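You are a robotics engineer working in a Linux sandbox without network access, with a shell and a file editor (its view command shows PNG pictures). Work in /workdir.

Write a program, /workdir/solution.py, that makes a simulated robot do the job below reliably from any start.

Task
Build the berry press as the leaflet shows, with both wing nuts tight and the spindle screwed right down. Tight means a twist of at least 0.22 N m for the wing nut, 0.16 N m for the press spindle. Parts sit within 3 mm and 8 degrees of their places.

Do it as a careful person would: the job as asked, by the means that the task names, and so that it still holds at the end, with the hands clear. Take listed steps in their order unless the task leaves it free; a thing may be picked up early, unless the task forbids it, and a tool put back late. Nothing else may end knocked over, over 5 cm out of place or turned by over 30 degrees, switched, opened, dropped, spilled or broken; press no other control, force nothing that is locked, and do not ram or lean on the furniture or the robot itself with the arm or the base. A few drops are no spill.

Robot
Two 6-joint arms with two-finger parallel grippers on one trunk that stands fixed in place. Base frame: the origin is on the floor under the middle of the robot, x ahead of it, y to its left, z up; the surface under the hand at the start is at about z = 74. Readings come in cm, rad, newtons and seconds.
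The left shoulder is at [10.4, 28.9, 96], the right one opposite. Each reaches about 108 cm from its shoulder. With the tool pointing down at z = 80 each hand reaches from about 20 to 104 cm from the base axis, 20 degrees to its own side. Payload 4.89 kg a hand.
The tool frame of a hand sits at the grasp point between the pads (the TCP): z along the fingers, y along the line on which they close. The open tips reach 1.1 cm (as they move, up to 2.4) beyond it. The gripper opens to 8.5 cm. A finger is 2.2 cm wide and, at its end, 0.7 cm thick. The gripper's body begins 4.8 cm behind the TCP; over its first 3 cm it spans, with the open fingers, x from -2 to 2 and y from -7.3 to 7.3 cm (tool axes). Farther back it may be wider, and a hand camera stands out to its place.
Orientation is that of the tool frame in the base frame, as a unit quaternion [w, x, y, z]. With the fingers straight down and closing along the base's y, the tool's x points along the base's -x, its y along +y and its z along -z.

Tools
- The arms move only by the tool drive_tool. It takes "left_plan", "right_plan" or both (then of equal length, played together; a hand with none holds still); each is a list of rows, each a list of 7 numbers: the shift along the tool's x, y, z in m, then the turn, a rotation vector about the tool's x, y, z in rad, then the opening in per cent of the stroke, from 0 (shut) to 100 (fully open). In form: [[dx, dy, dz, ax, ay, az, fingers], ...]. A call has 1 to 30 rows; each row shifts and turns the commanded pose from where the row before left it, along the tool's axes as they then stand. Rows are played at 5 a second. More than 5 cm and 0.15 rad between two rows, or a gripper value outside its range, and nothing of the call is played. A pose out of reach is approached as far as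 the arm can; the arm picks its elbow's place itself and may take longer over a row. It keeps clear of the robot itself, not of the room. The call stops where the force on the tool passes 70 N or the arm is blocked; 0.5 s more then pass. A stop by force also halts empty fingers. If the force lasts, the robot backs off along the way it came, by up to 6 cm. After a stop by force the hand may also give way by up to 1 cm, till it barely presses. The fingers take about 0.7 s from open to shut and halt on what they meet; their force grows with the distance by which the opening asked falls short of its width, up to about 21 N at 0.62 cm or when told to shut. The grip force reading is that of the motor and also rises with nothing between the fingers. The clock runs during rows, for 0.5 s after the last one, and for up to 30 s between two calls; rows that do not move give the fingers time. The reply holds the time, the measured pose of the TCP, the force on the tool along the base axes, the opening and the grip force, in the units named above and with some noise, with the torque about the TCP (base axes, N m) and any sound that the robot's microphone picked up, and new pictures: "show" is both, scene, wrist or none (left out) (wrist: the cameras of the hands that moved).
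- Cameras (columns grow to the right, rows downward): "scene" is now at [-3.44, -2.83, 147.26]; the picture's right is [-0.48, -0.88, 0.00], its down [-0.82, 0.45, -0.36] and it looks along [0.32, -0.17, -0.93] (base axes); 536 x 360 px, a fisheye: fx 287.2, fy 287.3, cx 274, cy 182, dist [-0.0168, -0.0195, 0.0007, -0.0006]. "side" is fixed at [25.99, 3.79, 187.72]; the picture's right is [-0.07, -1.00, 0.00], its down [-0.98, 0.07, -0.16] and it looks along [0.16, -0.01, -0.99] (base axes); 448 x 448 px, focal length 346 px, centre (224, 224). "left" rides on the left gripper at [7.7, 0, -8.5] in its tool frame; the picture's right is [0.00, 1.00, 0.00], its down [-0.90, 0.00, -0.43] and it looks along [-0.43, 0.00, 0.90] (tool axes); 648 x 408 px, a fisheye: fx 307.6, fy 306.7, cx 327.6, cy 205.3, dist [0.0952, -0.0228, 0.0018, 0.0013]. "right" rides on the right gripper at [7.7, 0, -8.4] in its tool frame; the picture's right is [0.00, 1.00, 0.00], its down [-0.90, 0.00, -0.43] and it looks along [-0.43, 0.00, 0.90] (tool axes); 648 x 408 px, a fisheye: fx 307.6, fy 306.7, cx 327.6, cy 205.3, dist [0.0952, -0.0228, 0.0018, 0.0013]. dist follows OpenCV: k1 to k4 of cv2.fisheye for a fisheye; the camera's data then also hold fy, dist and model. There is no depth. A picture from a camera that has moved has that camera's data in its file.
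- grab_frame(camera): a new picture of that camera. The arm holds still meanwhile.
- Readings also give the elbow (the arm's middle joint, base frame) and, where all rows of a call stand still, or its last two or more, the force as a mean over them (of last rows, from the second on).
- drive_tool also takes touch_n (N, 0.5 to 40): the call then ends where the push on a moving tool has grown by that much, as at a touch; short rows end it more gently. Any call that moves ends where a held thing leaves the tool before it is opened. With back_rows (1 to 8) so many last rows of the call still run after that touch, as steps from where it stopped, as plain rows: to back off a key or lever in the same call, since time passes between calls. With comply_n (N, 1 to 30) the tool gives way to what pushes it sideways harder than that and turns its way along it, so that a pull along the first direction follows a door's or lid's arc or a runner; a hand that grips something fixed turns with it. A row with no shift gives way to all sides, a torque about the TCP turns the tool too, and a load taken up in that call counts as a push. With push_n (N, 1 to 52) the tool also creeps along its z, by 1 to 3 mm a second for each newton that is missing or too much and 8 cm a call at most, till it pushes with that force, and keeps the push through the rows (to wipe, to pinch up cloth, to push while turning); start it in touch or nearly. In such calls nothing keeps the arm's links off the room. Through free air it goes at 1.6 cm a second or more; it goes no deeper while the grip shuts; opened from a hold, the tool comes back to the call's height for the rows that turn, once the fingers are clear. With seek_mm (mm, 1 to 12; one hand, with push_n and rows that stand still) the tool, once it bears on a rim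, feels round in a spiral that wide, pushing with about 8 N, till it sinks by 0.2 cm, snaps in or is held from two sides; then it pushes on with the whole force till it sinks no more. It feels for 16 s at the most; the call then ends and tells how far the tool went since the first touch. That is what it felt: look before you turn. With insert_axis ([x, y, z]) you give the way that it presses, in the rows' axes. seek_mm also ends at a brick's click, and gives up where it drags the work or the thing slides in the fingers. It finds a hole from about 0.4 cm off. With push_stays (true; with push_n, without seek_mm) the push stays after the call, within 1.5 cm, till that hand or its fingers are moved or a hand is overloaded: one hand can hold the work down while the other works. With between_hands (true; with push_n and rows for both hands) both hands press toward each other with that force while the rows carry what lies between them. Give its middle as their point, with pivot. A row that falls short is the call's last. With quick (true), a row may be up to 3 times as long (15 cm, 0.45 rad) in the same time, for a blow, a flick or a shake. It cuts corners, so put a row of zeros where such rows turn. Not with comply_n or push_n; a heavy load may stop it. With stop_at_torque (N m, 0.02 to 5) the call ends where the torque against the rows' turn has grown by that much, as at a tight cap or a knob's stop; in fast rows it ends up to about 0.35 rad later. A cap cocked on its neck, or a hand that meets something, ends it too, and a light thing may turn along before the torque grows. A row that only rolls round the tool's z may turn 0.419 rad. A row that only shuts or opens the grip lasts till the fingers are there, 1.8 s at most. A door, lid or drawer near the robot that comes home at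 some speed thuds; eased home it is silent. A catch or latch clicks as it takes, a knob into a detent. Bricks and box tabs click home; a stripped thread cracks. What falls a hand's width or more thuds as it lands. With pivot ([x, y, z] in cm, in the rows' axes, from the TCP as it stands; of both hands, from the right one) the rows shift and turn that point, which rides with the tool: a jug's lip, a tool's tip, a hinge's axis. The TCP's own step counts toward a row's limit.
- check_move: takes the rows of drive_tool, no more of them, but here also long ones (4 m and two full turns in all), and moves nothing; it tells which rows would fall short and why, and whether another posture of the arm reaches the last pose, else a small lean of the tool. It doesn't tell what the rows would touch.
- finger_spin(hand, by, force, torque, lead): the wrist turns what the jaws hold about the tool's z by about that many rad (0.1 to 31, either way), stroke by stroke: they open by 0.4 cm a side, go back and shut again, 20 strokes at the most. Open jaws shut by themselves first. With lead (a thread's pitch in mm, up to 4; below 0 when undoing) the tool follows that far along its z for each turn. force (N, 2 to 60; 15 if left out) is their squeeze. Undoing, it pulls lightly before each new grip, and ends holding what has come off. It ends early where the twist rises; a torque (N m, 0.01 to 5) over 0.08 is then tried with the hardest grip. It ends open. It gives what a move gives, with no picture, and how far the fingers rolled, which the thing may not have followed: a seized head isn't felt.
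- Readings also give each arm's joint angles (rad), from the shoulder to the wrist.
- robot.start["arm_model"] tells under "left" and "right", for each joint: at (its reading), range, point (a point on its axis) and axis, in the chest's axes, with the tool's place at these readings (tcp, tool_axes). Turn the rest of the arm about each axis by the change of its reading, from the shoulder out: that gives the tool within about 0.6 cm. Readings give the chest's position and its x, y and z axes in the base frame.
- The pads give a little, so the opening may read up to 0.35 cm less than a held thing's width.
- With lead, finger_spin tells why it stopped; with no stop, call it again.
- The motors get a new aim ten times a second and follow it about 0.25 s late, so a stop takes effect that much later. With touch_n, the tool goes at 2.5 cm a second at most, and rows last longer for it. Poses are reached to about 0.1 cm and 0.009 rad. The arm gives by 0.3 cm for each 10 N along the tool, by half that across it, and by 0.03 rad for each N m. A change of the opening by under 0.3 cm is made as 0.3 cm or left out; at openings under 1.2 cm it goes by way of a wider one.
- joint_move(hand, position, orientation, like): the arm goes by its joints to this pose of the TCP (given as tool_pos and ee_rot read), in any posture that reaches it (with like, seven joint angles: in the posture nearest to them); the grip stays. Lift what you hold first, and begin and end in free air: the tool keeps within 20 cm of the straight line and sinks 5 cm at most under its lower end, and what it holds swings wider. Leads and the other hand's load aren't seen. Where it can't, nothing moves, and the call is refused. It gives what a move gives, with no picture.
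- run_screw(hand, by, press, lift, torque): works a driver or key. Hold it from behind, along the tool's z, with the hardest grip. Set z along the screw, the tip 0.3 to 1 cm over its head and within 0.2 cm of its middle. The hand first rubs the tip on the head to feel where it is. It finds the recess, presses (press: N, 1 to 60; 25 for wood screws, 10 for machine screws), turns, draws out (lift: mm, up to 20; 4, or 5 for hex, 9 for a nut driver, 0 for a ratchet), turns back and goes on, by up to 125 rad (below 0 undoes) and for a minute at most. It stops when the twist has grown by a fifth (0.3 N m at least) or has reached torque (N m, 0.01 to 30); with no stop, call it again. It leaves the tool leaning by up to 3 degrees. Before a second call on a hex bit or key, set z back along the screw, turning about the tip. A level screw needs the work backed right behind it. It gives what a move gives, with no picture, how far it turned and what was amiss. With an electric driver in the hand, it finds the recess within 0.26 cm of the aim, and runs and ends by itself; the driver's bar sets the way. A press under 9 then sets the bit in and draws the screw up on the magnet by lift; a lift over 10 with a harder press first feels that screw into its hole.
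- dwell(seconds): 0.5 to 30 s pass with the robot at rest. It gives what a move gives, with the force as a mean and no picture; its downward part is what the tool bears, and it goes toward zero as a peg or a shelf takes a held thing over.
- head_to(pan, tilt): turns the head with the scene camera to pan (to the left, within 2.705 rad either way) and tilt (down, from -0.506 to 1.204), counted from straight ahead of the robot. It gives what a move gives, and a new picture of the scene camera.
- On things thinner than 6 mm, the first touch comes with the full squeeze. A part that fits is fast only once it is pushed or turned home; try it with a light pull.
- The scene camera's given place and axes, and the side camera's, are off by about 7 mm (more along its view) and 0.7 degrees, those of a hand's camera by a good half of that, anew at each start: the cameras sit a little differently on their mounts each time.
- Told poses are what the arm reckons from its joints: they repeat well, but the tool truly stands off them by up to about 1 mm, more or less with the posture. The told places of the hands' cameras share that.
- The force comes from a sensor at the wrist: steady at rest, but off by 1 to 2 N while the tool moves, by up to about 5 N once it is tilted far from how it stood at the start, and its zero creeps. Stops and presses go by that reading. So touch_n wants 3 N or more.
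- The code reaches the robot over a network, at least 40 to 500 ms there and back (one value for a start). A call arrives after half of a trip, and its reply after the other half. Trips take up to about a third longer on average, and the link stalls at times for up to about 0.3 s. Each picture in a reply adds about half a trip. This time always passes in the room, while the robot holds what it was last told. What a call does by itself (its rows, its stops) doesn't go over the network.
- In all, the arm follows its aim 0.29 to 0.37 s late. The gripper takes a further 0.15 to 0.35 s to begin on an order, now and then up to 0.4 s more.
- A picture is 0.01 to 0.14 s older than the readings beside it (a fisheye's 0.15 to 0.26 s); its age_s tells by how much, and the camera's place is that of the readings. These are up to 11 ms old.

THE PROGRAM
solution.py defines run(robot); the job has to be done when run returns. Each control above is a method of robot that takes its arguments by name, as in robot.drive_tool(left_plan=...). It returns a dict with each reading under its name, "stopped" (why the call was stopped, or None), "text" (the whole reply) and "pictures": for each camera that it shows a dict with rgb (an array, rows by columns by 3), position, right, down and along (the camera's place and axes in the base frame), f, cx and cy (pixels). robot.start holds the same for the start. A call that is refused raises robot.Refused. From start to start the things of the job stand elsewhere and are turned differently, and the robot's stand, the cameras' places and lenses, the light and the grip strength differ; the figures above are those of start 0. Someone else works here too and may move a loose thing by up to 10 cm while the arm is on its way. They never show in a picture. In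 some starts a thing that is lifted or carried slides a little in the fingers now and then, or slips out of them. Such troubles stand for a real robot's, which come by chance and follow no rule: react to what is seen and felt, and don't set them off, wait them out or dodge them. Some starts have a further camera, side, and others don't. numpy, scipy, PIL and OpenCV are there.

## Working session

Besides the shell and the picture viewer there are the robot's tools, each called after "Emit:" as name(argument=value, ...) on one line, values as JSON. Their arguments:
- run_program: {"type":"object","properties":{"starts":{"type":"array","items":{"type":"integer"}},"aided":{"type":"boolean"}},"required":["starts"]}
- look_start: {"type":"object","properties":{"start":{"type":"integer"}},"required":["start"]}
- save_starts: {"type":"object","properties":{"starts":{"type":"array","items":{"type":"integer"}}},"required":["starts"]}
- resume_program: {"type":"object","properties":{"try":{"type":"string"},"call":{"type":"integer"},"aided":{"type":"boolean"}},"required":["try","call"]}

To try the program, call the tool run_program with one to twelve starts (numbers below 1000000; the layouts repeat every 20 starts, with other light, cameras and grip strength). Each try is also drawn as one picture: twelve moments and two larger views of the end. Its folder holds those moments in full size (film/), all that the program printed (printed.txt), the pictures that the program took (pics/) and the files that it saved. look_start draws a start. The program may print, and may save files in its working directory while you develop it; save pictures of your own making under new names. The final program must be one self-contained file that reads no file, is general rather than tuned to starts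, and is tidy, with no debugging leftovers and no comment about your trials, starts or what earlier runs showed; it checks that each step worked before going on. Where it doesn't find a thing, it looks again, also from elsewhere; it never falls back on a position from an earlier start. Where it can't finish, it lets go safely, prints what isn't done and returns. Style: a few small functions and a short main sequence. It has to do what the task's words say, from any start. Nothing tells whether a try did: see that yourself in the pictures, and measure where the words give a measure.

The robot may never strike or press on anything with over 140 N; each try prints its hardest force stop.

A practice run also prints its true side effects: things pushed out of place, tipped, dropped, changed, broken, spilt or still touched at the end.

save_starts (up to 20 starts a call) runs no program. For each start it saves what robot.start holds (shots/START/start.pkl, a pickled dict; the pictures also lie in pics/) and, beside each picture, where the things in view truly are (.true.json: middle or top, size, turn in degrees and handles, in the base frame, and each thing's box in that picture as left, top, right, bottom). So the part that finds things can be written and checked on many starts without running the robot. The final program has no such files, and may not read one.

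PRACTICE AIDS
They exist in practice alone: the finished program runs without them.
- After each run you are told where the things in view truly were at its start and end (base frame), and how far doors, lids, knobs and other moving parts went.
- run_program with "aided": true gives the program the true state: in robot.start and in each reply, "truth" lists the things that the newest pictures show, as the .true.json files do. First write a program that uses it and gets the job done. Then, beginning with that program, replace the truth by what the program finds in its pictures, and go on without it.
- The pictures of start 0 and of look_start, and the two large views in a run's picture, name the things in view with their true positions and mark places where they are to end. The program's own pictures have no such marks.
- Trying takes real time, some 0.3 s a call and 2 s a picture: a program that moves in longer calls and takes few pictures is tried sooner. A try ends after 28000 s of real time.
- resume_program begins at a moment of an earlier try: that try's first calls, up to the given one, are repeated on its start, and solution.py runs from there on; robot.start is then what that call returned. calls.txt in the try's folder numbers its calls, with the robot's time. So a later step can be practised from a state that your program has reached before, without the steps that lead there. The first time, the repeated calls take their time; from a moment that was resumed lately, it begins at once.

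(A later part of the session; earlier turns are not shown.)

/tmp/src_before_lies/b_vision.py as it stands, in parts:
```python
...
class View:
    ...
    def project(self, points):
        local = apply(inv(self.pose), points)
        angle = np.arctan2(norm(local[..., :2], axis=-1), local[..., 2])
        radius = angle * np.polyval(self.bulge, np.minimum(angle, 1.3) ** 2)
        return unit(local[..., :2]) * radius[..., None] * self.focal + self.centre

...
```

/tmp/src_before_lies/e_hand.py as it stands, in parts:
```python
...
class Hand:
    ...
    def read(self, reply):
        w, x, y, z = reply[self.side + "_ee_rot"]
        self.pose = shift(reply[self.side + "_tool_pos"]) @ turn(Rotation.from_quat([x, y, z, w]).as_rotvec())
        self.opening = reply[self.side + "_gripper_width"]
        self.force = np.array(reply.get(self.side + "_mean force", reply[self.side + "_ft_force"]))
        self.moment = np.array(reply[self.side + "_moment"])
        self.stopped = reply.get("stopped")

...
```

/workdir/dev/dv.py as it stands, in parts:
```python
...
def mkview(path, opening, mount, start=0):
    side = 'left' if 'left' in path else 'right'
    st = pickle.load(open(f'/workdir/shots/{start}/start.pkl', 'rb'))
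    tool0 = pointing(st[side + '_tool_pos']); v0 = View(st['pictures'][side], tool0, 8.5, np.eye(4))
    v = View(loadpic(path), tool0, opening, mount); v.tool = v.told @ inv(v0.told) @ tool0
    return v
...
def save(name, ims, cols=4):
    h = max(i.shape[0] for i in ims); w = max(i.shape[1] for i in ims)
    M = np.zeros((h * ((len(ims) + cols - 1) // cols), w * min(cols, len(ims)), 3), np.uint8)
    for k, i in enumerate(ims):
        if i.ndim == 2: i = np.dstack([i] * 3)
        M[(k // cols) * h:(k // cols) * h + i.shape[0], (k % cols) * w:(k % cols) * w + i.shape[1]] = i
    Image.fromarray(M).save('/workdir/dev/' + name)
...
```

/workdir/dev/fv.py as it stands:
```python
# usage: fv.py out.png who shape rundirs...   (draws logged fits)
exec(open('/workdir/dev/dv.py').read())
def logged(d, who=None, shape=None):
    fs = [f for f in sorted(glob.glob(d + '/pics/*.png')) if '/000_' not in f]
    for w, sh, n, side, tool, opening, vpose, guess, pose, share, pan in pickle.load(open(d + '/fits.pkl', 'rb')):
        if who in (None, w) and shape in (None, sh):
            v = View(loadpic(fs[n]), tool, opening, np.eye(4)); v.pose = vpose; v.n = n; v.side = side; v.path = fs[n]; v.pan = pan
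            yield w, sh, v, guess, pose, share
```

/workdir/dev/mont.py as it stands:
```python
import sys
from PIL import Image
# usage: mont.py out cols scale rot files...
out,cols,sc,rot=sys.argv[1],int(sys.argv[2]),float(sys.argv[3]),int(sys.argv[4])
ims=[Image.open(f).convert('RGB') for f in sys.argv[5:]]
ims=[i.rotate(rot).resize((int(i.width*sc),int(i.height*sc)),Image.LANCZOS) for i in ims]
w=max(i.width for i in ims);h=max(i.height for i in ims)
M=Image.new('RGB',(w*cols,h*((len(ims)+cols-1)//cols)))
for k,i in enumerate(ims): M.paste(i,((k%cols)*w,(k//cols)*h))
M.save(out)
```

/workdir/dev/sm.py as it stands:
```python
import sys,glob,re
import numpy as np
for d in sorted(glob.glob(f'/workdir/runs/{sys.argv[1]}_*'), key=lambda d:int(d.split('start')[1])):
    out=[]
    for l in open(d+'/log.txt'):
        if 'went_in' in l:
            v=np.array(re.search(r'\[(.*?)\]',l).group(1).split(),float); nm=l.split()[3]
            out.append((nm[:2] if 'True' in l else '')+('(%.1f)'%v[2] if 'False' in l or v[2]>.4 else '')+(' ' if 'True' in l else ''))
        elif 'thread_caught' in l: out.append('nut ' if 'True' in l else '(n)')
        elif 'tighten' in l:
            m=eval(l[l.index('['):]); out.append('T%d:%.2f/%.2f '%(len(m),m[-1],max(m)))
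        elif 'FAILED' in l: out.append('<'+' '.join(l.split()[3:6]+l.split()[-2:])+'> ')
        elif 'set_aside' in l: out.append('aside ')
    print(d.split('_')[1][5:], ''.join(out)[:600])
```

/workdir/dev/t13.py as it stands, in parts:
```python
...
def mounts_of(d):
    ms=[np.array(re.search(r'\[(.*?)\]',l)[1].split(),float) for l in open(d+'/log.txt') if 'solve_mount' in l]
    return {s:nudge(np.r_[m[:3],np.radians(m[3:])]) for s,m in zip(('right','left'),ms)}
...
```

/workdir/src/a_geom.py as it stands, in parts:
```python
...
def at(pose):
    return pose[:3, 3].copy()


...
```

Emit:
run_program(starts=[80,81,82,83,84,85,86,87,88,89,93,98])

```text
start 80: the program ran to its end; ended at 1286 s after 592 calls; force stops 0; side effects: none; picture: runs/024_start80/film.png
truly, at the start (base frame, cm): press pan middle [45.4, -1.0, 81.6], turned -84.0 degrees; pressing plate middle [28.0, 23.0, 76.8], turned -179.0 degrees; oak stave middle [45.5, 38.2, 78.6], turned -75.0 degrees; oak stave middle [46.8, 33.4, 78.6], turned -75.0 degrees; oak stave middle [48.1, 28.6, 78.6], turned -75.0 degrees; oak stave middle [49.4, 23.7, 78.6], turned -75.0 degrees; oak stave middle [50.5, 39.6, 78.6], turned -75.0 degrees; oak stave middle [51.8, 34.7, 78.6], turned -75.0 degrees; oak stave middle [53.1, 29.9, 78.6], turned -75.0 degrees; oak stave middle [54.4, 25.1, 78.6], turned -75.0 degrees; steel hoop middle [54.2, -29.4, 74.9], turned -101.0 degrees; press beam middle [23.7, -1.0, 75.1], turned 112.0 degrees; wing nut middle [25.6, -22.4, 75.1], turned -66.0 degrees; wing nut middle [33.9, -30.0, 75.1], turned -133.0 degrees; press spindle middle [27.4, -44.9, 75.6], turned -175.0 degrees; press leaflet middle [73.0, 6.0, 87.3], turned -94.0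 degrees
truly, at the end (base frame, cm): press pan middle [45.5, -1.0, 81.6], turned -84.0 degrees; pressing plate middle [46.7, -0.8, 80.2], turned 157.0 degrees; oak stave middle [41.6, -1.3, 79.4], turned -84.0 degrees; oak stave middle [42.7, 2.4, 79.4], turned 51.0 degrees; oak stave middle [47.2, -6.0, 79.4], turned 6.0 degrees; oak stave middle [46.2, 4.4, 79.4], turned 6.0 degrees; oak stave middle [50.0, 3.2, 79.4], turned -39.0 degrees; oak stave middle [51.9, -0.3, 79.4], turned -84.0 degrees; oak stave middle [50.8, -4.1, 79.4], turned 51.0 degrees; oak stave middle [43.4, -4.9, 79.4], turned -39.0 degrees; steel hoop middle [46.7, -0.8, 82.8], turned -6.0 degrees; press beam middle [46.7, -0.7, 87.3], turned 96.0 degrees; wing nut middle [45.7, 9.5, 89.1], turned -131.0 degrees; wing nut middle [47.7, -11.2, 89.1], turned -74.0 degrees; press spindle middle [46.7, -0.7, 87.3], turned -106.0 degrees; spindle block middle [42.0, -36.0, 76.8], turned -90.0 degrees
The press is built.

start 81: the program ran to its end; ended at 1264 s after 634 calls; force stops 0; side effects: none; picture: runs/024_start81/film.png
truly, at the start (base frame, cm): press pan middle [46.8, -7.6, 81.6], turned -84.0 degrees; pressing plate middle [35.7, 27.2, 76.8], turned -123.0 degrees; oak stave middle [48.6, 26.2, 78.6], turned -70.0 degrees; oak stave middle [50.3, 21.5, 78.6], turned -70.0 degrees; oak stave middle [52.0, 16.8, 78.6], turned -70.0 degrees; oak stave middle [53.7, 12.1, 78.6], turned -70.0 degrees; oak stave middle [53.5, 28.0, 78.6], turned -70.0 degrees; oak stave middle [55.2, 23.3, 78.6], turned -70.0 degrees; oak stave middle [56.9, 18.6, 78.6], turned -70.0 degrees; oak stave middle [58.6, 13.9, 78.6], turned -70.0 degrees; steel hoop middle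 [46.6, -31.9, 74.9], turned 117.0 degrees; press beam middle [25.7, 3.3, 75.1], turned 76.0 degrees; wing nut middle [33.1, -32.5, 75.1], turned -66.0 degrees; wing nut middle [28.4, -35.6, 75.1], turned -98.0 degrees; press spindle middle [46.4, -50.2, 75.6], turned 2.0 degrees; press leaflet middle [75.3, -3.7, 87.3], turned -90.0 degrees
truly, at the end (base frame, cm): press pan middle [46.8, -7.6, 81.6], turned -84.0 degrees; pressing plate middle [48.0, -7.4, 80.2], turned -147.0 degrees; oak stave middle [42.9, -8.0, 79.4], turned -84.0 degrees; oak stave middle [44.1, -4.1, 79.4], turned 51.0 degrees; oak stave middle [48.6, -12.6, 79.4], turned 6.0 degrees; oak stave middle [47.6, -2.2, 79.4], turned 6.0 degrees; oak stave middle [51.4, -3.4, 79.4], turned -39.0 degrees; oak stave middle [53.3, -6.9, 79.4], turned -84.0 degrees; oak stave middle [52.1, -10.7, 79.4], turned 51.0 degrees; oak stave middle [44.8, -11.5, 79.4], turned -39.0 degrees; steel hoop middle [48.1, -7.5, 82.8], turned -177.0 degrees; press beam middle [48.1, -7.5, 87.3], turned 96.0 degrees; wing nut middle [47.0, 2.9, 89.1], turned -66.0 degrees; wing nut middle [49.2, -17.8, 89.1], turned -120.0 degrees; press spindle middle [46.4, -50.2, 75.6], turned 2.0 degrees; spindle block middle [45.1, -45.8, 76.8], turned -59.0 degrees
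Trying again: the wing nut is no longer where it was.
Trying again: there is no room to grip the spindle.
Trying again: there is no room to grip the spindle.
Trying again: there is no room to grip the spindle.
Trying again: there is no room to grip the spindle.
Trying again: there is no room to grip the spindle.
Trying again: there is no room to grip the spindle.
Stopped at 'spindle': there is no spindle to be seen and taken. Not done: spindle

start 82: the program ran to its end; ended at 1356 s after 682 calls; force stops 0; side effects: none; picture: runs/024_start82/film.png
truly, at the start (base frame, cm): press pan middle [45.7, -1.3, 81.6], turned -94.0 degrees; pressing plate middle [29.1, 24.3, 76.8], turned -70.0 degrees; oak stave middle [42.3, 33.8, 78.6], turned -98.0 degrees; oak stave middle [41.6, 28.8, 78.6], turned -98.0 degrees; oak stave middle [40.9, 23.9, 78.6], turned -98.0 degrees; oak stave middle [40.2, 18.9, 78.6], turned -98.0 degrees; oak stave middle [47.5, 33.0, 78.6], turned -98.0 degrees; oak stave middle [46.8, 28.1, 78.6], turned -98.0 degrees; oak stave middle [46.0, 23.1, 78.6], turned -98.0 degrees; oak stave middle [45.3, 18.2, 78.6], turned -98.0 degrees; steel hoop middle [45.8, -27.9, 74.9], turned -97.0 degrees; press beam middle [25.5, -1.5, 75.1], turned -106.0 degrees; wing nut middle [27.9, -23.5, 75.1], turned -62.0 degrees; wing nut middle [23.5, -34.4, 75.1], turned -59.0 degrees; press spindle middle [54.5, -46.5, 75.6], turned -134.0 degrees; press leaflet middle [75.0, -17.3, 87.3], turned -93.0 degrees
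truly, at the end (base frame, cm): press pan middle [45.7, -1.3, 81.6], turned -94.0 degrees; pressing plate middle [47.0, -1.4, 80.2], turned -104.0 degrees; oak stave middle [41.8, -1.1, 79.4], turned 86.0 degrees; oak stave middle [43.5, 2.5, 79.4], turned -139.0 degrees; oak stave middle [46.6, -6.6, 79.4], turned 176.0 degrees; oak stave middle [47.3, 3.8, 79.4], turned -4.0 degrees; oak stave middle [50.9, 2.0, 79.4], turned 131.0 degrees; oak stave middle [52.1, -1.8, 79.4], turned 86.0 degrees; oak stave middle [50.4, -5.3, 79.4], turned -139.0 degrees; oak stave middle [43.0, -4.9, 79.4], turned -49.0 degrees; steel hoop middle [46.9, -1.4, 82.8], turned -12.0 degrees; press beam middle [47.0, -1.4, 87.3], turned -94.0 degrees; wing nut middle [47.7, 9.0, 89.1], turned -64.0 degrees; wing nut middle [46.3, -11.8, 89.1], turned 72.0 degrees; press spindle middle [47.0, -1.4, 87.3], turned -145.0 degrees; spindle block middle [42.0, -41.0, 76.8], turned -90.0 degrees
The press is built.

start 83: the program ran to its end; ended at 1058 s after 576 calls; force stops 0; side effects: none; picture: runs/024_start83/film.png
truly, at the start (base frame, cm): press pan middle [47.7, -8.8, 81.6], turned -175.0 degrees; pressing plate middle [35.8, 24.7, 76.8], turned -129.0 degrees; oak stave middle [50.1, 30.1, 78.6], turned -76.0 degrees; oak stave middle [51.3, 25.3, 78.6], turned -76.0 degrees; oak stave middle [52.5, 20.4, 78.6], turned -76.0 degrees; oak stave middle [53.7, 15.6, 78.6], turned -76.0 degrees; oak stave middle [55.1, 31.4, 78.6], turned -76.0 degrees; oak stave middle [56.4, 26.5, 78.6], turned -76.0 degrees; oak stave middle [57.6, 21.7, 78.6], turned -76.0 degrees; oak stave middle [58.8, 16.8, 78.6], turned -76.0 degrees; steel hoop middle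 [54.3, -33.8, 74.9], turned -177.0 degrees; press beam middle [31.1, -12.0, 75.1], turned -87.0 degrees; wing nut middle [41.4, -29.8, 75.1], turned 161.0 degrees; wing nut middle [41.9, -35.2, 75.1], turned 134.0 degrees; press spindle middle [62.5, -48.6, 75.6], turned -134.0 degrees; stave rack middle [54.4, 23.5, 75.2], turned -76.0 degrees
truly, at the end (base frame, cm): press pan middle [47.7, -8.9, 81.6], turned -175.0 degrees; pressing plate middle [47.9, -10.0, 80.2], turned 176.0 degrees; oak stave middle [47.3, -4.9, 79.4], turned 5.0 degrees; oak stave middle [51.1, -6.1, 79.4], turned -40.0 degrees; oak stave middle [42.7, -10.6, 79.4], turned -85.0 degrees; oak stave middle [53.0, -9.6, 79.4], turned -85.0 degrees; oak stave middle [51.9, -13.4, 79.4], turned 50.0 degrees; oak stave middle [48.3, -15.3, 79.4], turned 5.0 degrees; oak stave middle [44.5, -14.1, 79.4], turned -40.0 degrees; oak stave middle [43.8, -6.8, 79.4], turned 50.0 degrees; steel hoop middle [47.8, -10.1, 82.8], turned -171.0 degrees; press beam middle [47.9, -10.1, 87.3], turned -175.0 degrees; wing nut middle [37.5, -11.1, 89.1], turned 105.0 degrees; wing nut middle [58.2, -9.1, 89.1], turned 45.0 degrees; press spindle middle [47.9, -10.1, 87.3], turned -151.0 degrees; spindle block middle [47.0, -46.0, 76.8], turned -90.0 degrees
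The press is built.

start 84: the program ran to its end; ended at 1330 s after 653 calls; force stops 0; side effects: none; picture: runs/024_start84/film.png
truly, at the start (base frame, cm): press pan middle [57.4, -4.5, 81.6], turned -178.0 degrees; pressing plate middle [43.0, 23.1, 76.8], turned 48.0 degrees; oak stave middle [62.3, 29.9, 78.6], turned -93.0 degrees; oak stave middle [62.0, 24.9, 78.6], turned -93.0 degrees; oak stave middle [61.7, 19.9, 78.6], turned -93.0 degrees; oak stave middle [61.4, 14.9, 78.6], turned -93.0 degrees; oak stave middle [67.5, 29.6, 78.6], turned -93.0 degrees; oak stave middle [67.2, 24.6, 78.6], turned -93.0 degrees; oak stave middle [66.9, 19.6, 78.6], turned -93.0 degrees; oak stave middle [66.6, 14.6, 78.6], turned -93.0 degrees; steel hoop middle [60.9, -28.9, 74.9], turned 155.0 degrees; press beam middle [34.2, 1.8, 75.1], turned 80.0 degrees; wing nut middle [37.5, -23.1, 75.1], turned 96.0 degrees; wing nut middle [39.6, -35.9, 75.1], turned 12.0 degrees; press spindle middle [67.0, -56.2, 75.6], turned -71.0 degrees; stave rack middle [64.5, 22.2, 75.2], turned -93.0 degrees
truly, at the end (base frame, cm): press pan middle [57.3, -4.5, 81.6], turned -178.0 degrees; pressing plate middle [57.4, -5.7, 80.2], turned 19.0 degrees; oak stave middle [57.2, -0.5, 79.4], turned -178.0 degrees; oak stave middle [60.9, -1.9, 79.4], turned -43.0 degrees; oak stave middle [52.2, -5.9, 79.4], turned -88.0 degrees; oak stave middle [62.6, -5.5, 79.4], turned -88.0 degrees; oak stave middle [61.2, -9.3, 79.4], turned -133.0 degrees; oak stave middle [57.6, -11.0, 79.4], turned 2.0 degrees; oak stave middle [53.8, -9.6, 79.4], turned -43.0 degrees; oak stave middle [53.5, -2.2, 79.4], turned 47.0 degrees; steel hoop middle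 [57.4, -5.8, 82.8], turned 159.0 degrees; press beam middle [57.4, -5.8, 87.3], turned -178.0 degrees; wing nut middle [47.0, -6.1, 89.1], turned 97.0 degrees; wing nut middle [67.8, -5.4, 89.1], turned 98.0 degrees; press spindle middle [57.4, -5.8, 87.3], turned -154.0 degrees; spindle block middle [52.0, -46.0, 76.8], turned -90.0 degrees
Trying again: the hoop is no longer where it was.
Trying again: there is no room to grip the beam.
Trying again: there is no room to grip the spindle.
The press is built.

start 85: the program ran to its end; ended at 1354 s after 614 calls; force stops 0; side effects: none; picture: runs/024_start85/film.png
truly, at the start (base frame, cm): press pan middle [51.9, -8.4, 81.6], turned -103.0 degrees; pressing plate middle [32.7, 19.8, 76.8], turned 97.0 degrees; oak stave middle [53.7, 29.1, 78.6], turned -116.0 degrees; oak stave middle [51.5, 24.6, 78.6], turned -116.0 degrees; oak stave middle [49.3, 20.1, 78.6], turned -116.0 degrees; oak stave middle [47.1, 15.6, 78.6], turned -116.0 degrees; oak stave middle [58.4, 26.8, 78.6], turned -116.0 degrees; oak stave middle [56.2, 22.3, 78.6], turned -116.0 degrees; oak stave middle [54.0, 17.8, 78.6], turned -116.0 degrees; oak stave middle [51.7, 13.3, 78.6], turned -116.0 degrees; steel hoop middle [55.4, -32.5, 74.9], turned -26.0 degrees; press beam middle [28.6, -1.7, 75.1], turned -83.0 degrees; wing nut middle [36.2, -25.7, 75.1], turned -170.0 degrees; wing nut middle [34.7, -35.0, 75.1], turned 155.0 degrees; press spindle middle [55.7, -49.3, 75.6], turned 60.0 degrees; press leaflet middle [81.4, -6.3, 87.3], turned -88.0 degrees
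truly, at the end (base frame, cm): press pan middle [51.9, -8.4, 81.6], turned -103.0 degrees; pressing plate middle [53.1, -8.7, 80.2], turned 84.0 degrees; oak stave middle [48.0, -7.6, 79.4], turned 77.0 degrees; oak stave middle [50.3, -4.3, 79.4], turned -148.0 degrees; oak stave middle [51.9, -13.8, 79.4], turned 167.0 degrees; oak stave middle [54.2, -3.7, 79.4], turned 167.0 degrees; oak stave middle [57.4, -5.9, 79.4], turned 122.0 degrees; oak stave middle [58.1, -9.9, 79.4], turned 77.0 degrees; oak stave middle [55.8, -13.1, 79.4], turned -148.0 degrees; oak stave middle [48.7, -11.5, 79.4], turned 122.0 degrees; steel hoop middle [52.9, -8.7, 82.8], turned 52.0 degrees; press beam middle [53.1, -8.7, 87.3], turned -103.0 degrees; wing nut middle [50.8, -18.9, 89.1], turned -93.0 degrees; wing nut middle [55.4, 1.4, 89.1], turned 107.0 degrees; press spindle middle [53.1, -8.7, 87.3], turned -163.0 degrees; spindle block middle [47.0, -46.0, 76.8], turned -90.0 degrees
The press is built.

start 86: the program ran to its end; ended at 1111 s after 593 calls; force stops 0; side effects: none; picture: runs/024_start86/film.png
truly, at the start (base frame, cm): press pan middle [59.1, -7.2, 81.6], turned -4.0 degrees; pressing plate middle [52.1, 13.8, 76.8], turned 116.0 degrees; oak stave middle [68.3, 28.3, 78.6], turned -103.0 degrees; oak stave middle [67.2, 23.5, 78.6], turned -103.0 degrees; oak stave middle [66.1, 18.6, 78.6], turned -103.0 degrees; oak stave middle [65.1, 13.7, 78.6], turned -103.0 degrees; oak stave middle [73.4, 27.2, 78.6], turned -103.0 degrees; oak stave middle [72.3, 22.3, 78.6], turned -103.0 degrees; oak stave middle [71.2, 17.4, 78.6], turned -103.0 degrees; oak stave middle [70.1, 12.6, 78.6], turned -103.0 degrees; steel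 hoop middle [58.2, -29.8, 74.9], turned -65.0 degrees; press beam middle [39.5, -5.7, 75.1], turned -92.0 degrees; wing nut middle [44.1, -26.3, 75.1], turned 99.0 degrees; wing nut middle [38.6, -28.4, 75.1], turned 158.0 degrees; press spindle middle [42.6, -42.8, 75.6], turned 60.0 degrees; press leaflet middle [86.5, -15.3, 87.3], turned -100.0 degrees
truly, at the end (base frame, cm): press pan middle [59.1, -7.2, 81.6], turned -4.0 degrees; pressing plate middle [59.1, -5.8, 80.2], turned 112.0 degrees; oak stave middle [58.8, -11.2, 79.4], turned 176.0 degrees; oak stave middle [55.3, -9.3, 79.4], turned 131.0 degrees; oak stave middle [64.4, -6.3, 79.4], turned 86.0 degrees; oak stave middle [54.0, -5.6, 79.4], turned -94.0 degrees; oak stave middle [55.8, -2.1, 79.4], turned -139.0 degrees; oak stave middle [59.5, -0.8, 79.4], turned 176.0 degrees; oak stave middle [63.1, -2.5, 79.4], turned 131.0 degrees; oak stave middle [62.6, -9.9, 79.4], turned 41.0 degrees; steel hoop middle [59.3, -6.0, 82.8], turned -68.0 degrees; press beam middle [59.3, -5.9, 87.3], turned 176.0 degrees; wing nut middle [69.6, -6.6, 89.1], turned 92.0 degrees; wing nut middle [48.8, -5.3, 89.1], turned 107.0 degrees; press spindle middle [59.3, -5.9, 87.3], turned -143.0 degrees; spindle block middle [57.0, -46.0, 76.8], turned -90.0 degrees
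The press is built.

start 87: the program ran to its end; ended at 671 s after 351 calls; force stops 0; side effects: none; picture: runs/024_start87/film.png
truly, at the start (base frame, cm): press pan middle [53.1, -7.9, 81.6], turned -104.0 degrees; pressing plate middle [34.9, 18.0, 76.8], turned 167.0 degrees; oak stave middle [52.6, 30.3, 78.6], turned -87.0 degrees; oak stave middle [52.9, 25.3, 78.6], turned -87.0 degrees; oak stave middle [53.2, 20.3, 78.6], turned -87.0 degrees; oak stave middle [53.5, 15.3, 78.6], turned -87.0 degrees; oak stave middle [57.8, 30.6, 78.6], turned -87.0 degrees; oak stave middle [58.1, 25.6, 78.6], turned -87.0 degrees; oak stave middle [58.4, 20.6, 78.6], turned -87.0 degrees; oak stave middle [58.7, 15.6, 78.6], turned -87.0 degrees; steel hoop middle [49.8, -33.0, 74.9], turned 25.0 degrees; press beam middle [31.8, -12.2, 75.1], turned -110.0 degrees; wing nut middle [33.5, -27.6, 75.1], turned -13.0 degrees; wing nut middle [32.1, -40.8, 75.1], turned 78.0 degrees; press spindle middle [34.5, -49.0, 75.6], turned -176.0 degrees; stave rack middle [55.7, 23.0, 75.2], turned -87.0 degrees
truly, at the end (base frame, cm): press pan middle [53.1, -7.9, 81.6], turned -104.0 degrees; pressing plate middle [54.4, -8.2, 80.2], turned 153.0 degrees; oak stave middle [49.3, -6.9, 79.4], turned -104.0 degrees; oak stave middle [51.6, -3.8, 79.4], turned 31.0 degrees; oak stave middle [53.1, -13.2, 79.4], turned -14.0 degrees; oak stave middle [55.6, -3.2, 79.4], turned -14.0 degrees; oak stave middle [58.8, -5.6, 79.4], turned -59.0 degrees; oak stave middle [59.4, -9.5, 79.4], turned -104.0 degrees; oak stave middle [57.0, -12.7, 79.4], turned 31.0 degrees; oak stave middle [49.9, -10.9, 79.4], turned -59.0 degrees; steel hoop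 middle [54.2, -8.3, 82.8], turned 65.0 degrees; press beam middle [31.8, -12.2, 75.1], turned -110.0 degrees; wing nut middle [33.5, -27.6, 75.1], turned -13.0 degrees; wing nut middle [32.1, -40.8, 75.1], turned 78.0 degrees; press spindle middle [34.5, -49.0, 75.6], turned -176.0 degrees; spindle block middle [47.0, -46.0, 76.8], turned -90.0 degrees
Trying again: the right hand was stopped or lost its load on the way.
Trying again: there is no room to grip the beam.
Trying again: there is no room to grip the beam.
Trying again: there is no room to grip the beam.
Trying again: there is no room to grip the beam.
Trying again: there is no room to grip the beam.
Trying again: there is no room to grip the beam.
Stopped at 'beam': there is no beam to be seen and taken. Not done: beam, first wing nut, second wing nut, spindle

start 88: the program ran to its end; ended at 570 s after 277 calls; force stops 0; side effects: none; picture: runs/024_start88/film.png
truly, at the start (base frame, cm): press pan middle [42.5, -7.2, 81.6], turned -95.0 degrees; pressing plate middle [38.7, 14.9, 76.8], turned 89.0 degrees; oak stave middle [53.4, 30.6, 78.6], turned -112.0 degrees; oak stave middle [51.6, 26.0, 78.6], turned -112.0 degrees; oak stave middle [49.7, 21.3, 78.6], turned -112.0 degrees; oak stave middle [47.8, 16.7, 78.6], turned -112.0 degrees; oak stave middle [58.3, 28.6, 78.6], turned -112.0 degrees; oak stave middle [56.4, 24.0, 78.6], turned -112.0 degrees; oak stave middle [54.5, 19.4, 78.6], turned -112.0 degrees; oak stave middle [52.6, 14.7, 78.6], turned -112.0 degrees; steel hoop middle [49.5, -32.6, 74.9], turned 84.0 degrees; press beam middle [26.8, -7.9, 75.1], turned -99.0 degrees; wing nut middle [34.7, -33.2, 75.1], turned -169.0 degrees; wing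 nut middle [24.3, -32.5, 75.1], turned 13.0 degrees; press spindle middle [35.7, -52.0, 75.6], turned -171.0 degrees; press leaflet middle [71.4, -16.7, 87.3], turned -87.0 degrees
truly, at the end (base frame, cm): press pan middle [42.5, -7.2, 81.6], turned -95.0 degrees; pressing plate middle [38.7, 14.9, 76.8], turned 89.0 degrees; oak stave middle [43.7, 6.2, 78.0], turned 142.0 degrees; oak stave middle [40.4, -3.3, 79.4], turned -140.0 degrees; oak stave middle [43.3, -12.5, 79.4], turned 175.0 degrees; oak stave middle [44.2, -2.1, 79.4], turned -5.0 degrees; oak stave middle [48.9, -7.7, 79.4], turned 85.0 degrees; oak stave middle [47.1, -11.3, 79.4], turned -140.0 degrees; oak stave middle [39.8, -10.6, 79.4], turned 130.0 degrees; oak stave middle [38.6, -6.8, 79.4], turned 85.0 degrees; steel hoop middle [49.5, -32.6, 74.9], turned 84.0 degrees; press beam middle [26.8, -7.9, 75.1], turned -99.0 degrees; wing nut middle [34.7, -33.2, 75.1], turned -169.0 degrees; wing nut middle [24.3, -32.5, 75.1], turned 13.0 degrees; press spindle middle [35.7, -52.0, 75.6], turned -171.0 degrees; spindle block middle [42.0, -46.0, 76.8], turned -90.0 degrees
Trying again: the left hand was stopped or lost its load on the way.
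Stopped at 'staves': there is no rack to be seen and taken. Not done: staves, plate, hoop, beam, first wing nut, second wing nut, spindle

start 89: the program ran to its end; ended at 1339 s after 684 calls; force stops 0; side effects: none; picture: runs/024_start89/film.png
truly, at the start (base frame, cm): press pan middle [50.3, -9.7, 81.6], turned 72.0 degrees; pressing plate middle [35.1, 21.4, 76.8], turned -143.0 degrees; oak stave middle [51.0, 22.3, 78.6], turned -58.0 degrees; oak stave middle [53.6, 18.0, 78.6], turned -58.0 degrees; oak stave middle [56.2, 13.8, 78.6], turned -58.0 degrees; oak stave middle [58.9, 9.5, 78.6], turned -58.0 degrees; oak stave middle [55.4, 25.0, 78.6], turned -58.0 degrees; oak stave middle [58.1, 20.8, 78.6], turned -58.0 degrees; oak stave middle [60.7, 16.5, 78.6], turned -58.0 degrees; oak stave middle [63.3, 12.2, 78.6], turned -58.0 degrees; steel hoop middle [47.7, -33.6, 74.9], turned 84.0 degrees; press beam middle [31.7, 1.5, 75.1], turned 96.0 degrees; wing nut middle [36.8, -28.4, 75.1], turned -59.0 degrees; wing nut middle [28.3, -27.3, 75.1], turned -52.0 degrees; press spindle middle [56.3, -54.1, 75.6], turned -108.0 degrees; stave rack middle [57.1, 17.3, 75.2], turned -58.0 degrees
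truly, at the end (base frame, cm): press pan middle [50.2, -9.7, 81.6], turned 72.0 degrees; pressing plate middle [49.2, -9.3, 80.2], turned 170.0 degrees; oak stave middle [44.1, -7.7, 79.4], turned -108.0 degrees; oak stave middle [46.8, -4.6, 79.4], turned 27.0 degrees; oak stave middle [47.5, -14.2, 79.4], turned -18.0 degrees; oak stave middle [50.7, -4.4, 79.4], turned -18.0 degrees; oak stave middle [53.7, -7.0, 79.4], turned -63.0 degrees; oak stave middle [54.0, -10.9, 79.4], turned -108.0 degrees; oak stave middle [51.4, -13.9, 79.4], turned 27.0 degrees; oak stave middle [44.4, -11.6, 79.4], turned -63.0 degrees; steel hoop middle [49.0, -9.3, 82.8], turned 156.0 degrees; press beam middle [49.0, -9.3, 87.3], turned 72.0 degrees; wing nut middle [52.3, 0.6, 89.1], turned -140.0 degrees; wing nut middle [45.8, -19.2, 89.1], turned -92.0 degrees; press spindle middle [49.0, -9.3, 87.3], turned -62.0 degrees; spindle block middle [55.5, -47.8, 76.8], turned -67.0 degrees
Trying again: the plate is no longer where it was.
Trying again: there is no room to grip the beam.
Trying again: there is no room to grip the beam.
Trying again: there is no room to grip the beam.
Trying again: there is no room to grip the beam.
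The press is built.

start 93: the program ran to its end; ended at 1156 s after 650 calls; force stops 0; side effects: none; picture: runs/024_start93/film.png
truly, at the start (base frame, cm): press pan middle [56.7, -7.6, 81.6], turned -5.0 degrees; pressing plate middle [37.1, 9.7, 76.8], turned 104.0 degrees; oak stave middle [59.5, 28.0, 78.6], turned -115.0 degrees; oak stave middle [57.4, 23.4, 78.6], turned -115.0 degrees; oak stave middle [55.3, 18.9, 78.6], turned -115.0 degrees; oak stave middle [53.2, 14.4, 78.6], turned -115.0 degrees; oak stave middle [64.2, 25.8, 78.6], turned -115.0 degrees; oak stave middle [62.1, 21.3, 78.6], turned -115.0 degrees; oak stave middle [60.0, 16.7, 78.6], turned -115.0 degrees; oak stave middle [57.9, 12.2, 78.6], turned -115.0 degrees; steel hoop middle [50.2, -30.3, 74.9], turned -178.0 degrees; press beam middle [36.4, -9.9, 75.1], turned 71.0 degrees; wing nut middle [37.8, -35.8, 75.1], turned 40.0 degrees; wing nut middle [41.1, -46.1, 75.1], turned 145.0 degrees; press spindle middle [52.9, -48.0, 75.8], turned 144.0 degrees; stave rack middle [58.7, 20.1, 75.2], turned -115.0 degrees
truly, at the end (base frame, cm): press pan middle [56.7, -7.6, 81.6], turned -5.0 degrees; pressing plate middle [56.8, -6.3, 80.2], turned 99.0 degrees; oak stave middle [56.3, -11.5, 79.4], turned 175.0 degrees; oak stave middle [52.8, -9.7, 79.4], turned 130.0 degrees; oak stave middle [62.0, -6.8, 79.4], turned 85.0 degrees; oak stave middle [51.6, -5.9, 79.4], turned 85.0 degrees; oak stave middle [53.5, -2.4, 79.4], turned -140.0 degrees; oak stave middle [57.2, -1.2, 79.4], turned 175.0 degrees; oak stave middle [60.8, -3.0, 79.4], turned 130.0 degrees; oak stave middle [60.1, -10.4, 79.4], turned -140.0 degrees; steel hoop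 middle [56.9, -6.3, 82.8], turned 179.0 degrees; press beam middle [56.8, -6.3, 87.3], turned -5.0 degrees; wing nut middle [67.2, -7.3, 89.1], turned -24.0 degrees; wing nut middle [46.4, -5.5, 89.1], turned 104.0 degrees; press spindle middle [53.3, -48.3, 75.6], turned 123.0 degrees; spindle block middle [57.8, -47.0, 76.8], turned -94.0 degrees
Trying again: the fingers missed the spindle.
Trying again: the spindle slipped out.
Trying again: the spindle is no longer where it was.
Trying again: the spindle is no longer where it was.
Trying again: the fingers missed the spindle.
Trying again: the fingers missed the spindle.
Stopped at 'spindle': there is no spindle to be seen and taken. Not done: spindle

start 98: the program ran to its end; ended at 1182 s after 603 calls; force stops 0; side effects: none; picture: runs/024_start98/film.png
truly, at the start (base frame, cm): press pan middle [56.7, -7.2, 81.6], turned -97.0 degrees; pressing plate middle [44.5, 24.9, 76.8], turned -116.0 degrees; oak stave middle [63.2, 29.0, 78.6], turned -88.0 degrees; oak stave middle [63.3, 24.0, 78.6], turned -88.0 degrees; oak stave middle [63.5, 19.0, 78.6], turned -88.0 degrees; oak stave middle [63.6, 14.0, 78.6], turned -88.0 degrees; oak stave middle [68.4, 29.2, 78.6], turned -88.0 degrees; oak stave middle [68.5, 24.2, 78.6], turned -88.0 degrees; oak stave middle [68.7, 19.2, 78.6], turned -88.0 degrees; oak stave middle [68.8, 14.2, 78.6], turned -88.0 degrees; steel hoop middle [52.9, -30.9, 74.9], turned 105.0 degrees; press beam middle [38.9, -4.7, 75.1], turned 102.0 degrees; wing nut middle [44.3, -44.6, 75.1], turned 150.0 degrees; wing nut middle [35.0, -28.3, 75.1], turned 174.0 degrees; press spindle middle [35.0, -48.0, 75.6], turned -118.0 degrees; stave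 rack middle [66.0, 21.6, 75.2], turned -88.0 degrees
truly, at the end (base frame, cm): press pan middle [56.7, -7.2, 81.6], turned -97.0 degrees; pressing plate middle [58.0, -7.4, 80.2], turned -153.0 degrees; oak stave middle [52.8, -6.7, 79.4], turned -97.0 degrees; oak stave middle [54.8, -3.2, 79.4], turned 38.0 degrees; oak stave middle [57.4, -12.5, 79.4], turned -7.0 degrees; oak stave middle [58.7, -2.1, 79.4], turned -7.0 degrees; oak stave middle [62.1, -4.1, 79.4], turned -52.0 degrees; oak stave middle [63.2, -8.0, 79.4], turned -97.0 degrees; oak stave middle [61.2, -11.4, 79.4], turned 38.0 degrees; oak stave middle [53.9, -10.6, 79.4], turned -52.0 degrees; steel hoop middle [58.0, -7.3, 82.8], turned -142.0 degrees; press beam middle [58.0, -7.3, 87.3], turned 83.0 degrees; wing nut middle [56.7, -17.7, 89.1], turned 92.0 degrees; wing nut middle [59.3, 3.0, 89.1], turned 115.0 degrees; press spindle middle [58.0, -7.3, 87.3], turned -149.0 degrees; spindle block middle [52.0, -46.0, 76.8], turned -90.0 degrees
The press is built.
```

```bash
cd /workdir && python dev/sm.py 024 | cut -c1-330; grep -h "sightings.* rack" runs/024_start87/log.txt runs/024_start88/log.txt| cut -c1-100 | head -14; awk '$1>880' runs/024_start93/log.txt | grep -v "force \[\|rack\|follow_press" | cut -c1-170 | tail -48
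```

```text
80 st (2.0)(2.0)(2.1)(2.1)(2.0)st st st st st st st pl ho(1.1) be nut T5:0.30/0.30 nut T4:0.31/0.31 sp T9:0.26/0.26 
81 st st st st st(0.6) st(0.6) st st pl ho(0.9) be <the wing nut was #288> nut T12:0.32/0.32 wi aside nut T9:0.37/0.37 <there is no spindle #562> <there is no spindle #576> <there is no spindle #590> <there is no spindle #604> <there is no spindle #618> <there is no spindle #632> <there is no taken #632> 
82 (2.0)st (2.0)(2.1)(2.1)(2.1)(2.1)st (2.0)st st st st st st pl ho(0.9) be nut T5:0.27/0.27 wi aside (n)nut T10:0.29/0.29 (3.3)(3.3)sp T7:0.26/0.26 
83 st (1.6)st st st st st st st pl ho(0.8) be nut T9:0.32/0.32 nut T5:0.34/0.34 sp T8:0.26/0.26 
84 st st st st st (1.9)st st st pl <the hoop is was #243> ho(0.9) <there is no beam #281> be nut T13:0.32/0.32 nut T13:0.43/0.43 <there is no spindle #556> sp T10:0.24/0.24 
85 st (2.0)(2.1)st st st st st st st pl ho(0.8) be nut T7:0.31/0.31 nut T9:0.36/0.36 sp aside sp T8:0.25/0.25 
86 st st (1.9)st (1.9)st st st (1.9)st (2.0)st pl ho(0.9) be nut T4:0.30/0.30 nut T8:0.31/0.31 sp T9:0.26/0.26 
87 st st st st st st st st pl <the right hand way #242> ho(0.9) <there is no beam #279> <there is no beam #293> <there is no beam #307> <there is no beam #321> <there is no beam #335> <there is no beam #349> <there is no taken #349> 
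88 st st st <the left hand way #125> st st st st <there is no taken #275> 
89 st st st st st st st st <the plate is was #214> pl ho(0.9) <there is no beam #275> <there is no beam #289> <there is no beam #303> <there is no beam #317> be nut T4:0.30/0.30 wi aside nut T13:0.31/0.31 sp T9:0.26/0.26 
93 st (2.3)st st st st st st st pl ho(0.9) (3.2)(3.3)(3.2)(3.2)(3.5)be nut T11:0.35/0.35 nut T10:0.27/0.27 <the fingers missed spindle #547> <the spindle slipped out #572> <the spindle slipped out #572> <the spindle is was #590> <the spindle is was #608> <the fingers missed spindle #628> <the fingers missed spindle #648> <there 
98 st st st st st st st st pl ho(0.8) be nut T8:0.28/0.28 wi aside nut T11:0.34/0.34 sp T7:0.26/0.26 
  16.4 sightings #10 rack v3 [[1.0, 55.9, 22.8, 93.2], [1.0, 34.9, -13.0, 70.2]]
 111.2 sightings #58 rack v24 [[1.0, 55.7, 23.0, 93.4], [1.0, 35.2, -12.1, 70.4], [1.0, 50.0, 28.7, 
 129.7 sightings #63 rack v25 [[1.0, 55.7, 23.0, 93.2]]
 445.0 sightings #252 rack v77 [[1.0, 34.2, -14.7, 70.4]]
 511.5 sightings #289 rack v89 [[1.0, 34.1, -14.7, 70.3], [1.0, 35.5, -11.0, 70.3]]
 545.8 sightings #303 rack v94 [[1.0, 35.2, -12.0, 70.4], [1.0, 34.2, -14.7, 70.3]]
 579.9 sightings #317 rack v99 [[1.0, 34.2, -14.7, 70.3]]
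 614.8 sightings #331 rack v104 [[1.0, 35.3, -12.0, 70.4]]
 649.4 sightings #345 rack v109 [[1.0, 35.6, -11.0, 70.4]]
  16.2 sightings #10 rack v3 [[1.0, 53.2, 22.8, 68.4]]
 111.5 sightings #58 rack v24 [[1.0, 53.1, 22.7, 68.0]]
 130.8 sightings #63 rack v25 [[1.0, 53.1, 22.7, 68.0]]
 384.8 sightings #206 rack v65 [[1.0, 25.8, -9.5, 87.3]]
 402.9 sightings #210 rack v66 []
 934.2    #510 ['stopped in row 29 (right hand): the torque grew by the amount asked; the commanded pose is now the measured on']
 957.9 tighten #532 True [0.18, 0.18, 0.18, 0.21, 0.17, 0.15, 0.19, 0.24, 0.22, 0.27]
 960.6 screw_down #534 
 964.1   fit check_seat nut_edges v107 [-0.09  0.05  0.18 -0.11 -0.69 -1.82] 0.74 [67.08 -7.18 88.02] 
 969.9 sightings #541 spindle v109 [[7.0, 53.3, -50.7, -82.0]]
 975.1   fit pick <lambda> v110 [ 0.23  0.11  0.03  0.    0.   -2.64] 0.49 [ 53.44 -50.9   73.93] 
 980.6 pick FAILED the fingers missed the spindle #547
 998.1 sightings #557 block v114 [[2.0, 57.9, -47.0, -4.2], [2.0, 53.8, 14.3, 65.4], [2.0, 86.9, -32.9, 0.2], [2.0, 59.5, 26.7, 65.0]]
 998.1 sightings #557 spindle v114 [[7.0, 53.8, -50.9, -88.3]]
1005.0 sightings #561 spindle v115 [[7.0, 53.6, -50.8, -83.8]]
1010.2   fit pick <lambda> v116 [ 0.12  0.07  0.    0.    0.   -0.11] 0.40 [ 53.64 -50.87  73.94] 
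1016.0    #567 ['stopped in row 4 (right hand): the held thing left the tool; the commanded pose is now the measured one']
1016.0 pick #567 ('spindle', 'right', 0.0, 11.0)
1021.0 insert FAILED the spindle slipped out #572
1021.0 set_aside FAILED the spindle slipped out #572
1037.2 sightings #582 block v122 [[2.0, 57.8, -47.0, -4.4], [2.0, 82.2, 6.2, 89.5], [2.0, 85.7, -2.5, 20.9], [2.0, 57.0, 12.8, 65.3], [2.0, 60.5, 26.3, 65.3]]
1037.2 sightings #582 spindle v122 [[7.0, 53.5, -51.2, -86.4]]
1044.0 sightings #586 spindle v123 [[7.0, 53.5, -51.1, -84.1]]
1049.2   fit pick <lambda> v124 [ 0.12  0.17 -0.    0.    0.    0.81] 0.60 [ 53.71 -51.18  73.79] 
1052.2 pick FAILED the spindle is no longer where it was #590
1068.6 sightings #600 block v128 [[2.0, 57.8, -47.1, -4.3], [2.0, 81.6, 6.4, -0.5], [2.0, 57.0, 13.0, 65.2], [2.0, 60.4, 26.4, 65.1]]
1068.6 sightings #600 spindle v128 [[7.0, 53.8, -51.1, -80.0]]
1075.7 sightings #604 spindle v129 [[7.0, 53.5, -51.1, -84.5]]
1080.8   fit pick <lambda> v130 [ 0.05  0.03 -0.01  0.    0.    0.57] 0.51 [ 53.57 -51.15  73.81] 
1083.8 pick FAILED the spindle is no longer where it was #608
1100.5 sightings #618 block v134 [[2.0, 57.9, -47.0, -4.1], [2.0, 86.8, -32.8, -0.0], [2.0, 53.6, 14.4, 65.5]]
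1100.5 sightings #618 spindle v134 [[7.0, 53.7, -51.2, -91.5]]
1107.1 sightings #622 spindle v135 [[7.0, 53.6, -51.1, -84.0]]
1112.3   fit pick <lambda> v136 [ 0.11  0.08 -0.01  0.    0.   -1.06] 0.54 [ 53.65 -51.17  73.81] 
1117.8 pick FAILED the fingers missed the spindle #628
1134.5 sightings #638 block v140 [[2.0, 57.9, -47.0, -4.4], [2.0, 23.4, -22.9, -0.2], [2.0, 27.8, 9.5, 0.6], [2.0, 57.9, 12.8, 64.9]]
1134.5 sightings #638 spindle v140 [[7.0, 53.4, -51.2, -89.6]]
1141.1 sightings #642 spindle v141 [[7.0, 53.7, -51.1, -82.1]]
1146.1   fit pick <lambda> v142 [ 0.06  0.02 -0.01  0.    0.   -1.71] 0.54 [ 53.73 -51.17  73.84] 
1151.7 pick FAILED the fingers missed the spindle #648
1151.7 mount FAILED there is no spindle to be seen and taken #648
1155.6 end
```

```bash
cd /workdir && grep -B6 -A4 "insert FAILED" runs/024_start88/log.txt | cut -c1-200; grep -B3 -A1 "insert FAILED" runs/024_start87/log.txt | cut -c1-200; ls runs/024_start88/film; python dev/mont.py dev/o.png 2 1 0 $(ls runs/024_start88/film/* | tail -2)
```

```text
 224.5   fit follow_press pan_edges v40 [-0.03  0.02 -0.    0.    0.    0.03] 0.80 [43.76 -7.32 77.36] 
 224.5   fit follow_press frame_edges v40 [-0.04  0.01 -0.01  0.    0.    1.9 ] 0.47 [43.77 -7.33 77.35] 
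 224.5   fit check_seat stave_edges v39 [-0.01 -0.04  0.05  0.27  1.08  0.34] 0.73 [40.47 -3.32 82.11] 
 230.5   fit pick stave_top_edges v41 [-0.07  0.06  0.01  0.    0.   -0.08] 0.59 [53.38 30.58 74.02] 
 237.0 pick #123 ('stave', 'left', 0.79, 0.0)
 241.8    #125 ['heard: thud', 'stopped in row 20 (left hand): the held thing left the tool; the commanded pose is now the measured one']
 241.8 insert FAILED the left hand was stopped or lost its load on the way #125
 247.5   fit pick stave_top_edges v42 [-0.1   0.04  0.02  0.    0.   -0.82] 0.91 [52.6  14.69 74.04] 
 254.0 pick #131 ('stave', 'left', 0.79, 0.0)
 261.7   fit insert stave_edges v44 [ 0.18 -0.03 -0.13  0.24  0.59  0.07] 0.98 [38.58 -6.95 90.92] 
 267.4 went_in #138 stave True [ 0.05 -0.01 -0.02  0.08  0.25  0.18] F [-1.  -0.3  7. ]
 418.0   fit pick hoop_edges v73 [ 0.01 -0.03  0.02  0.    0.    0.  ] 0.90 [ 49.73 -33.05  74.02] 
 424.5 pick #240 ('hoop', 'right', 1.56, 0.0)
 426.5    #242 ['stopped in row 5 (right hand): the held thing left the tool; the commanded pose is now the measured one']
 426.5 insert FAILED the right hand was stopped or lost its load on the way #242
 445.0 sightings #252 rack v77 [[1.0, 34.2, -14.7, 70.4]]
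00_0s.png
01_30s.png
02_58s.png
03_79s.png
04_106s.png
05_149s.png
06_191s.png
07_242s.png
08_311s.png
09_365s.png
10_464s.png
11_570s.png
```

```bash
cd /workdir && cat > dev/t17.py <<'E'
__name__='x'
exec(open('/workdir/dev/t13.py').read()); exec(open('/workdir/dev/fv.py').read())
ims=[]
def view(s,n,op=8.5):
    d=f'runs/024_start{s}'; m=mounts_of(d); f=[f for f in sorted(glob.glob(d + '/pics/*.png')) if '/000_' not in f][n]
    return mkview(f,op,m['left' if 'left' in f else 'right'],s%20)
def crop(v,P,R,size=380):
    P=np.array(P,float); c=v.project(P[None])[0]; r=307*R/norm(at(v.pose)-P); s=size/2/r
    return cv2.warpAffine((255*(v.rgb/255)**.7).astype(np.uint8),np.array([[-s,0,size/2+s*c[0]],[0,-s,size/2+s*c[1]]]),(size,size),flags=cv2.INTER_CUBIC)
if sys.argv[0].endswith('t17.py'):
  ims+=[crop(view(93,n),[54,-49,76],8) for n in (109,110,116,141)]
  ims+=[crop(view(81,n),[46,-49,76],8) for n in (-1,-2)]
  ims+=[crop(view(88,n),[43.7,4,78],11) for n in (46,61)]
  save('o.png',ims,4)
E
python dev/t17.py
```

```text
(no output)
```

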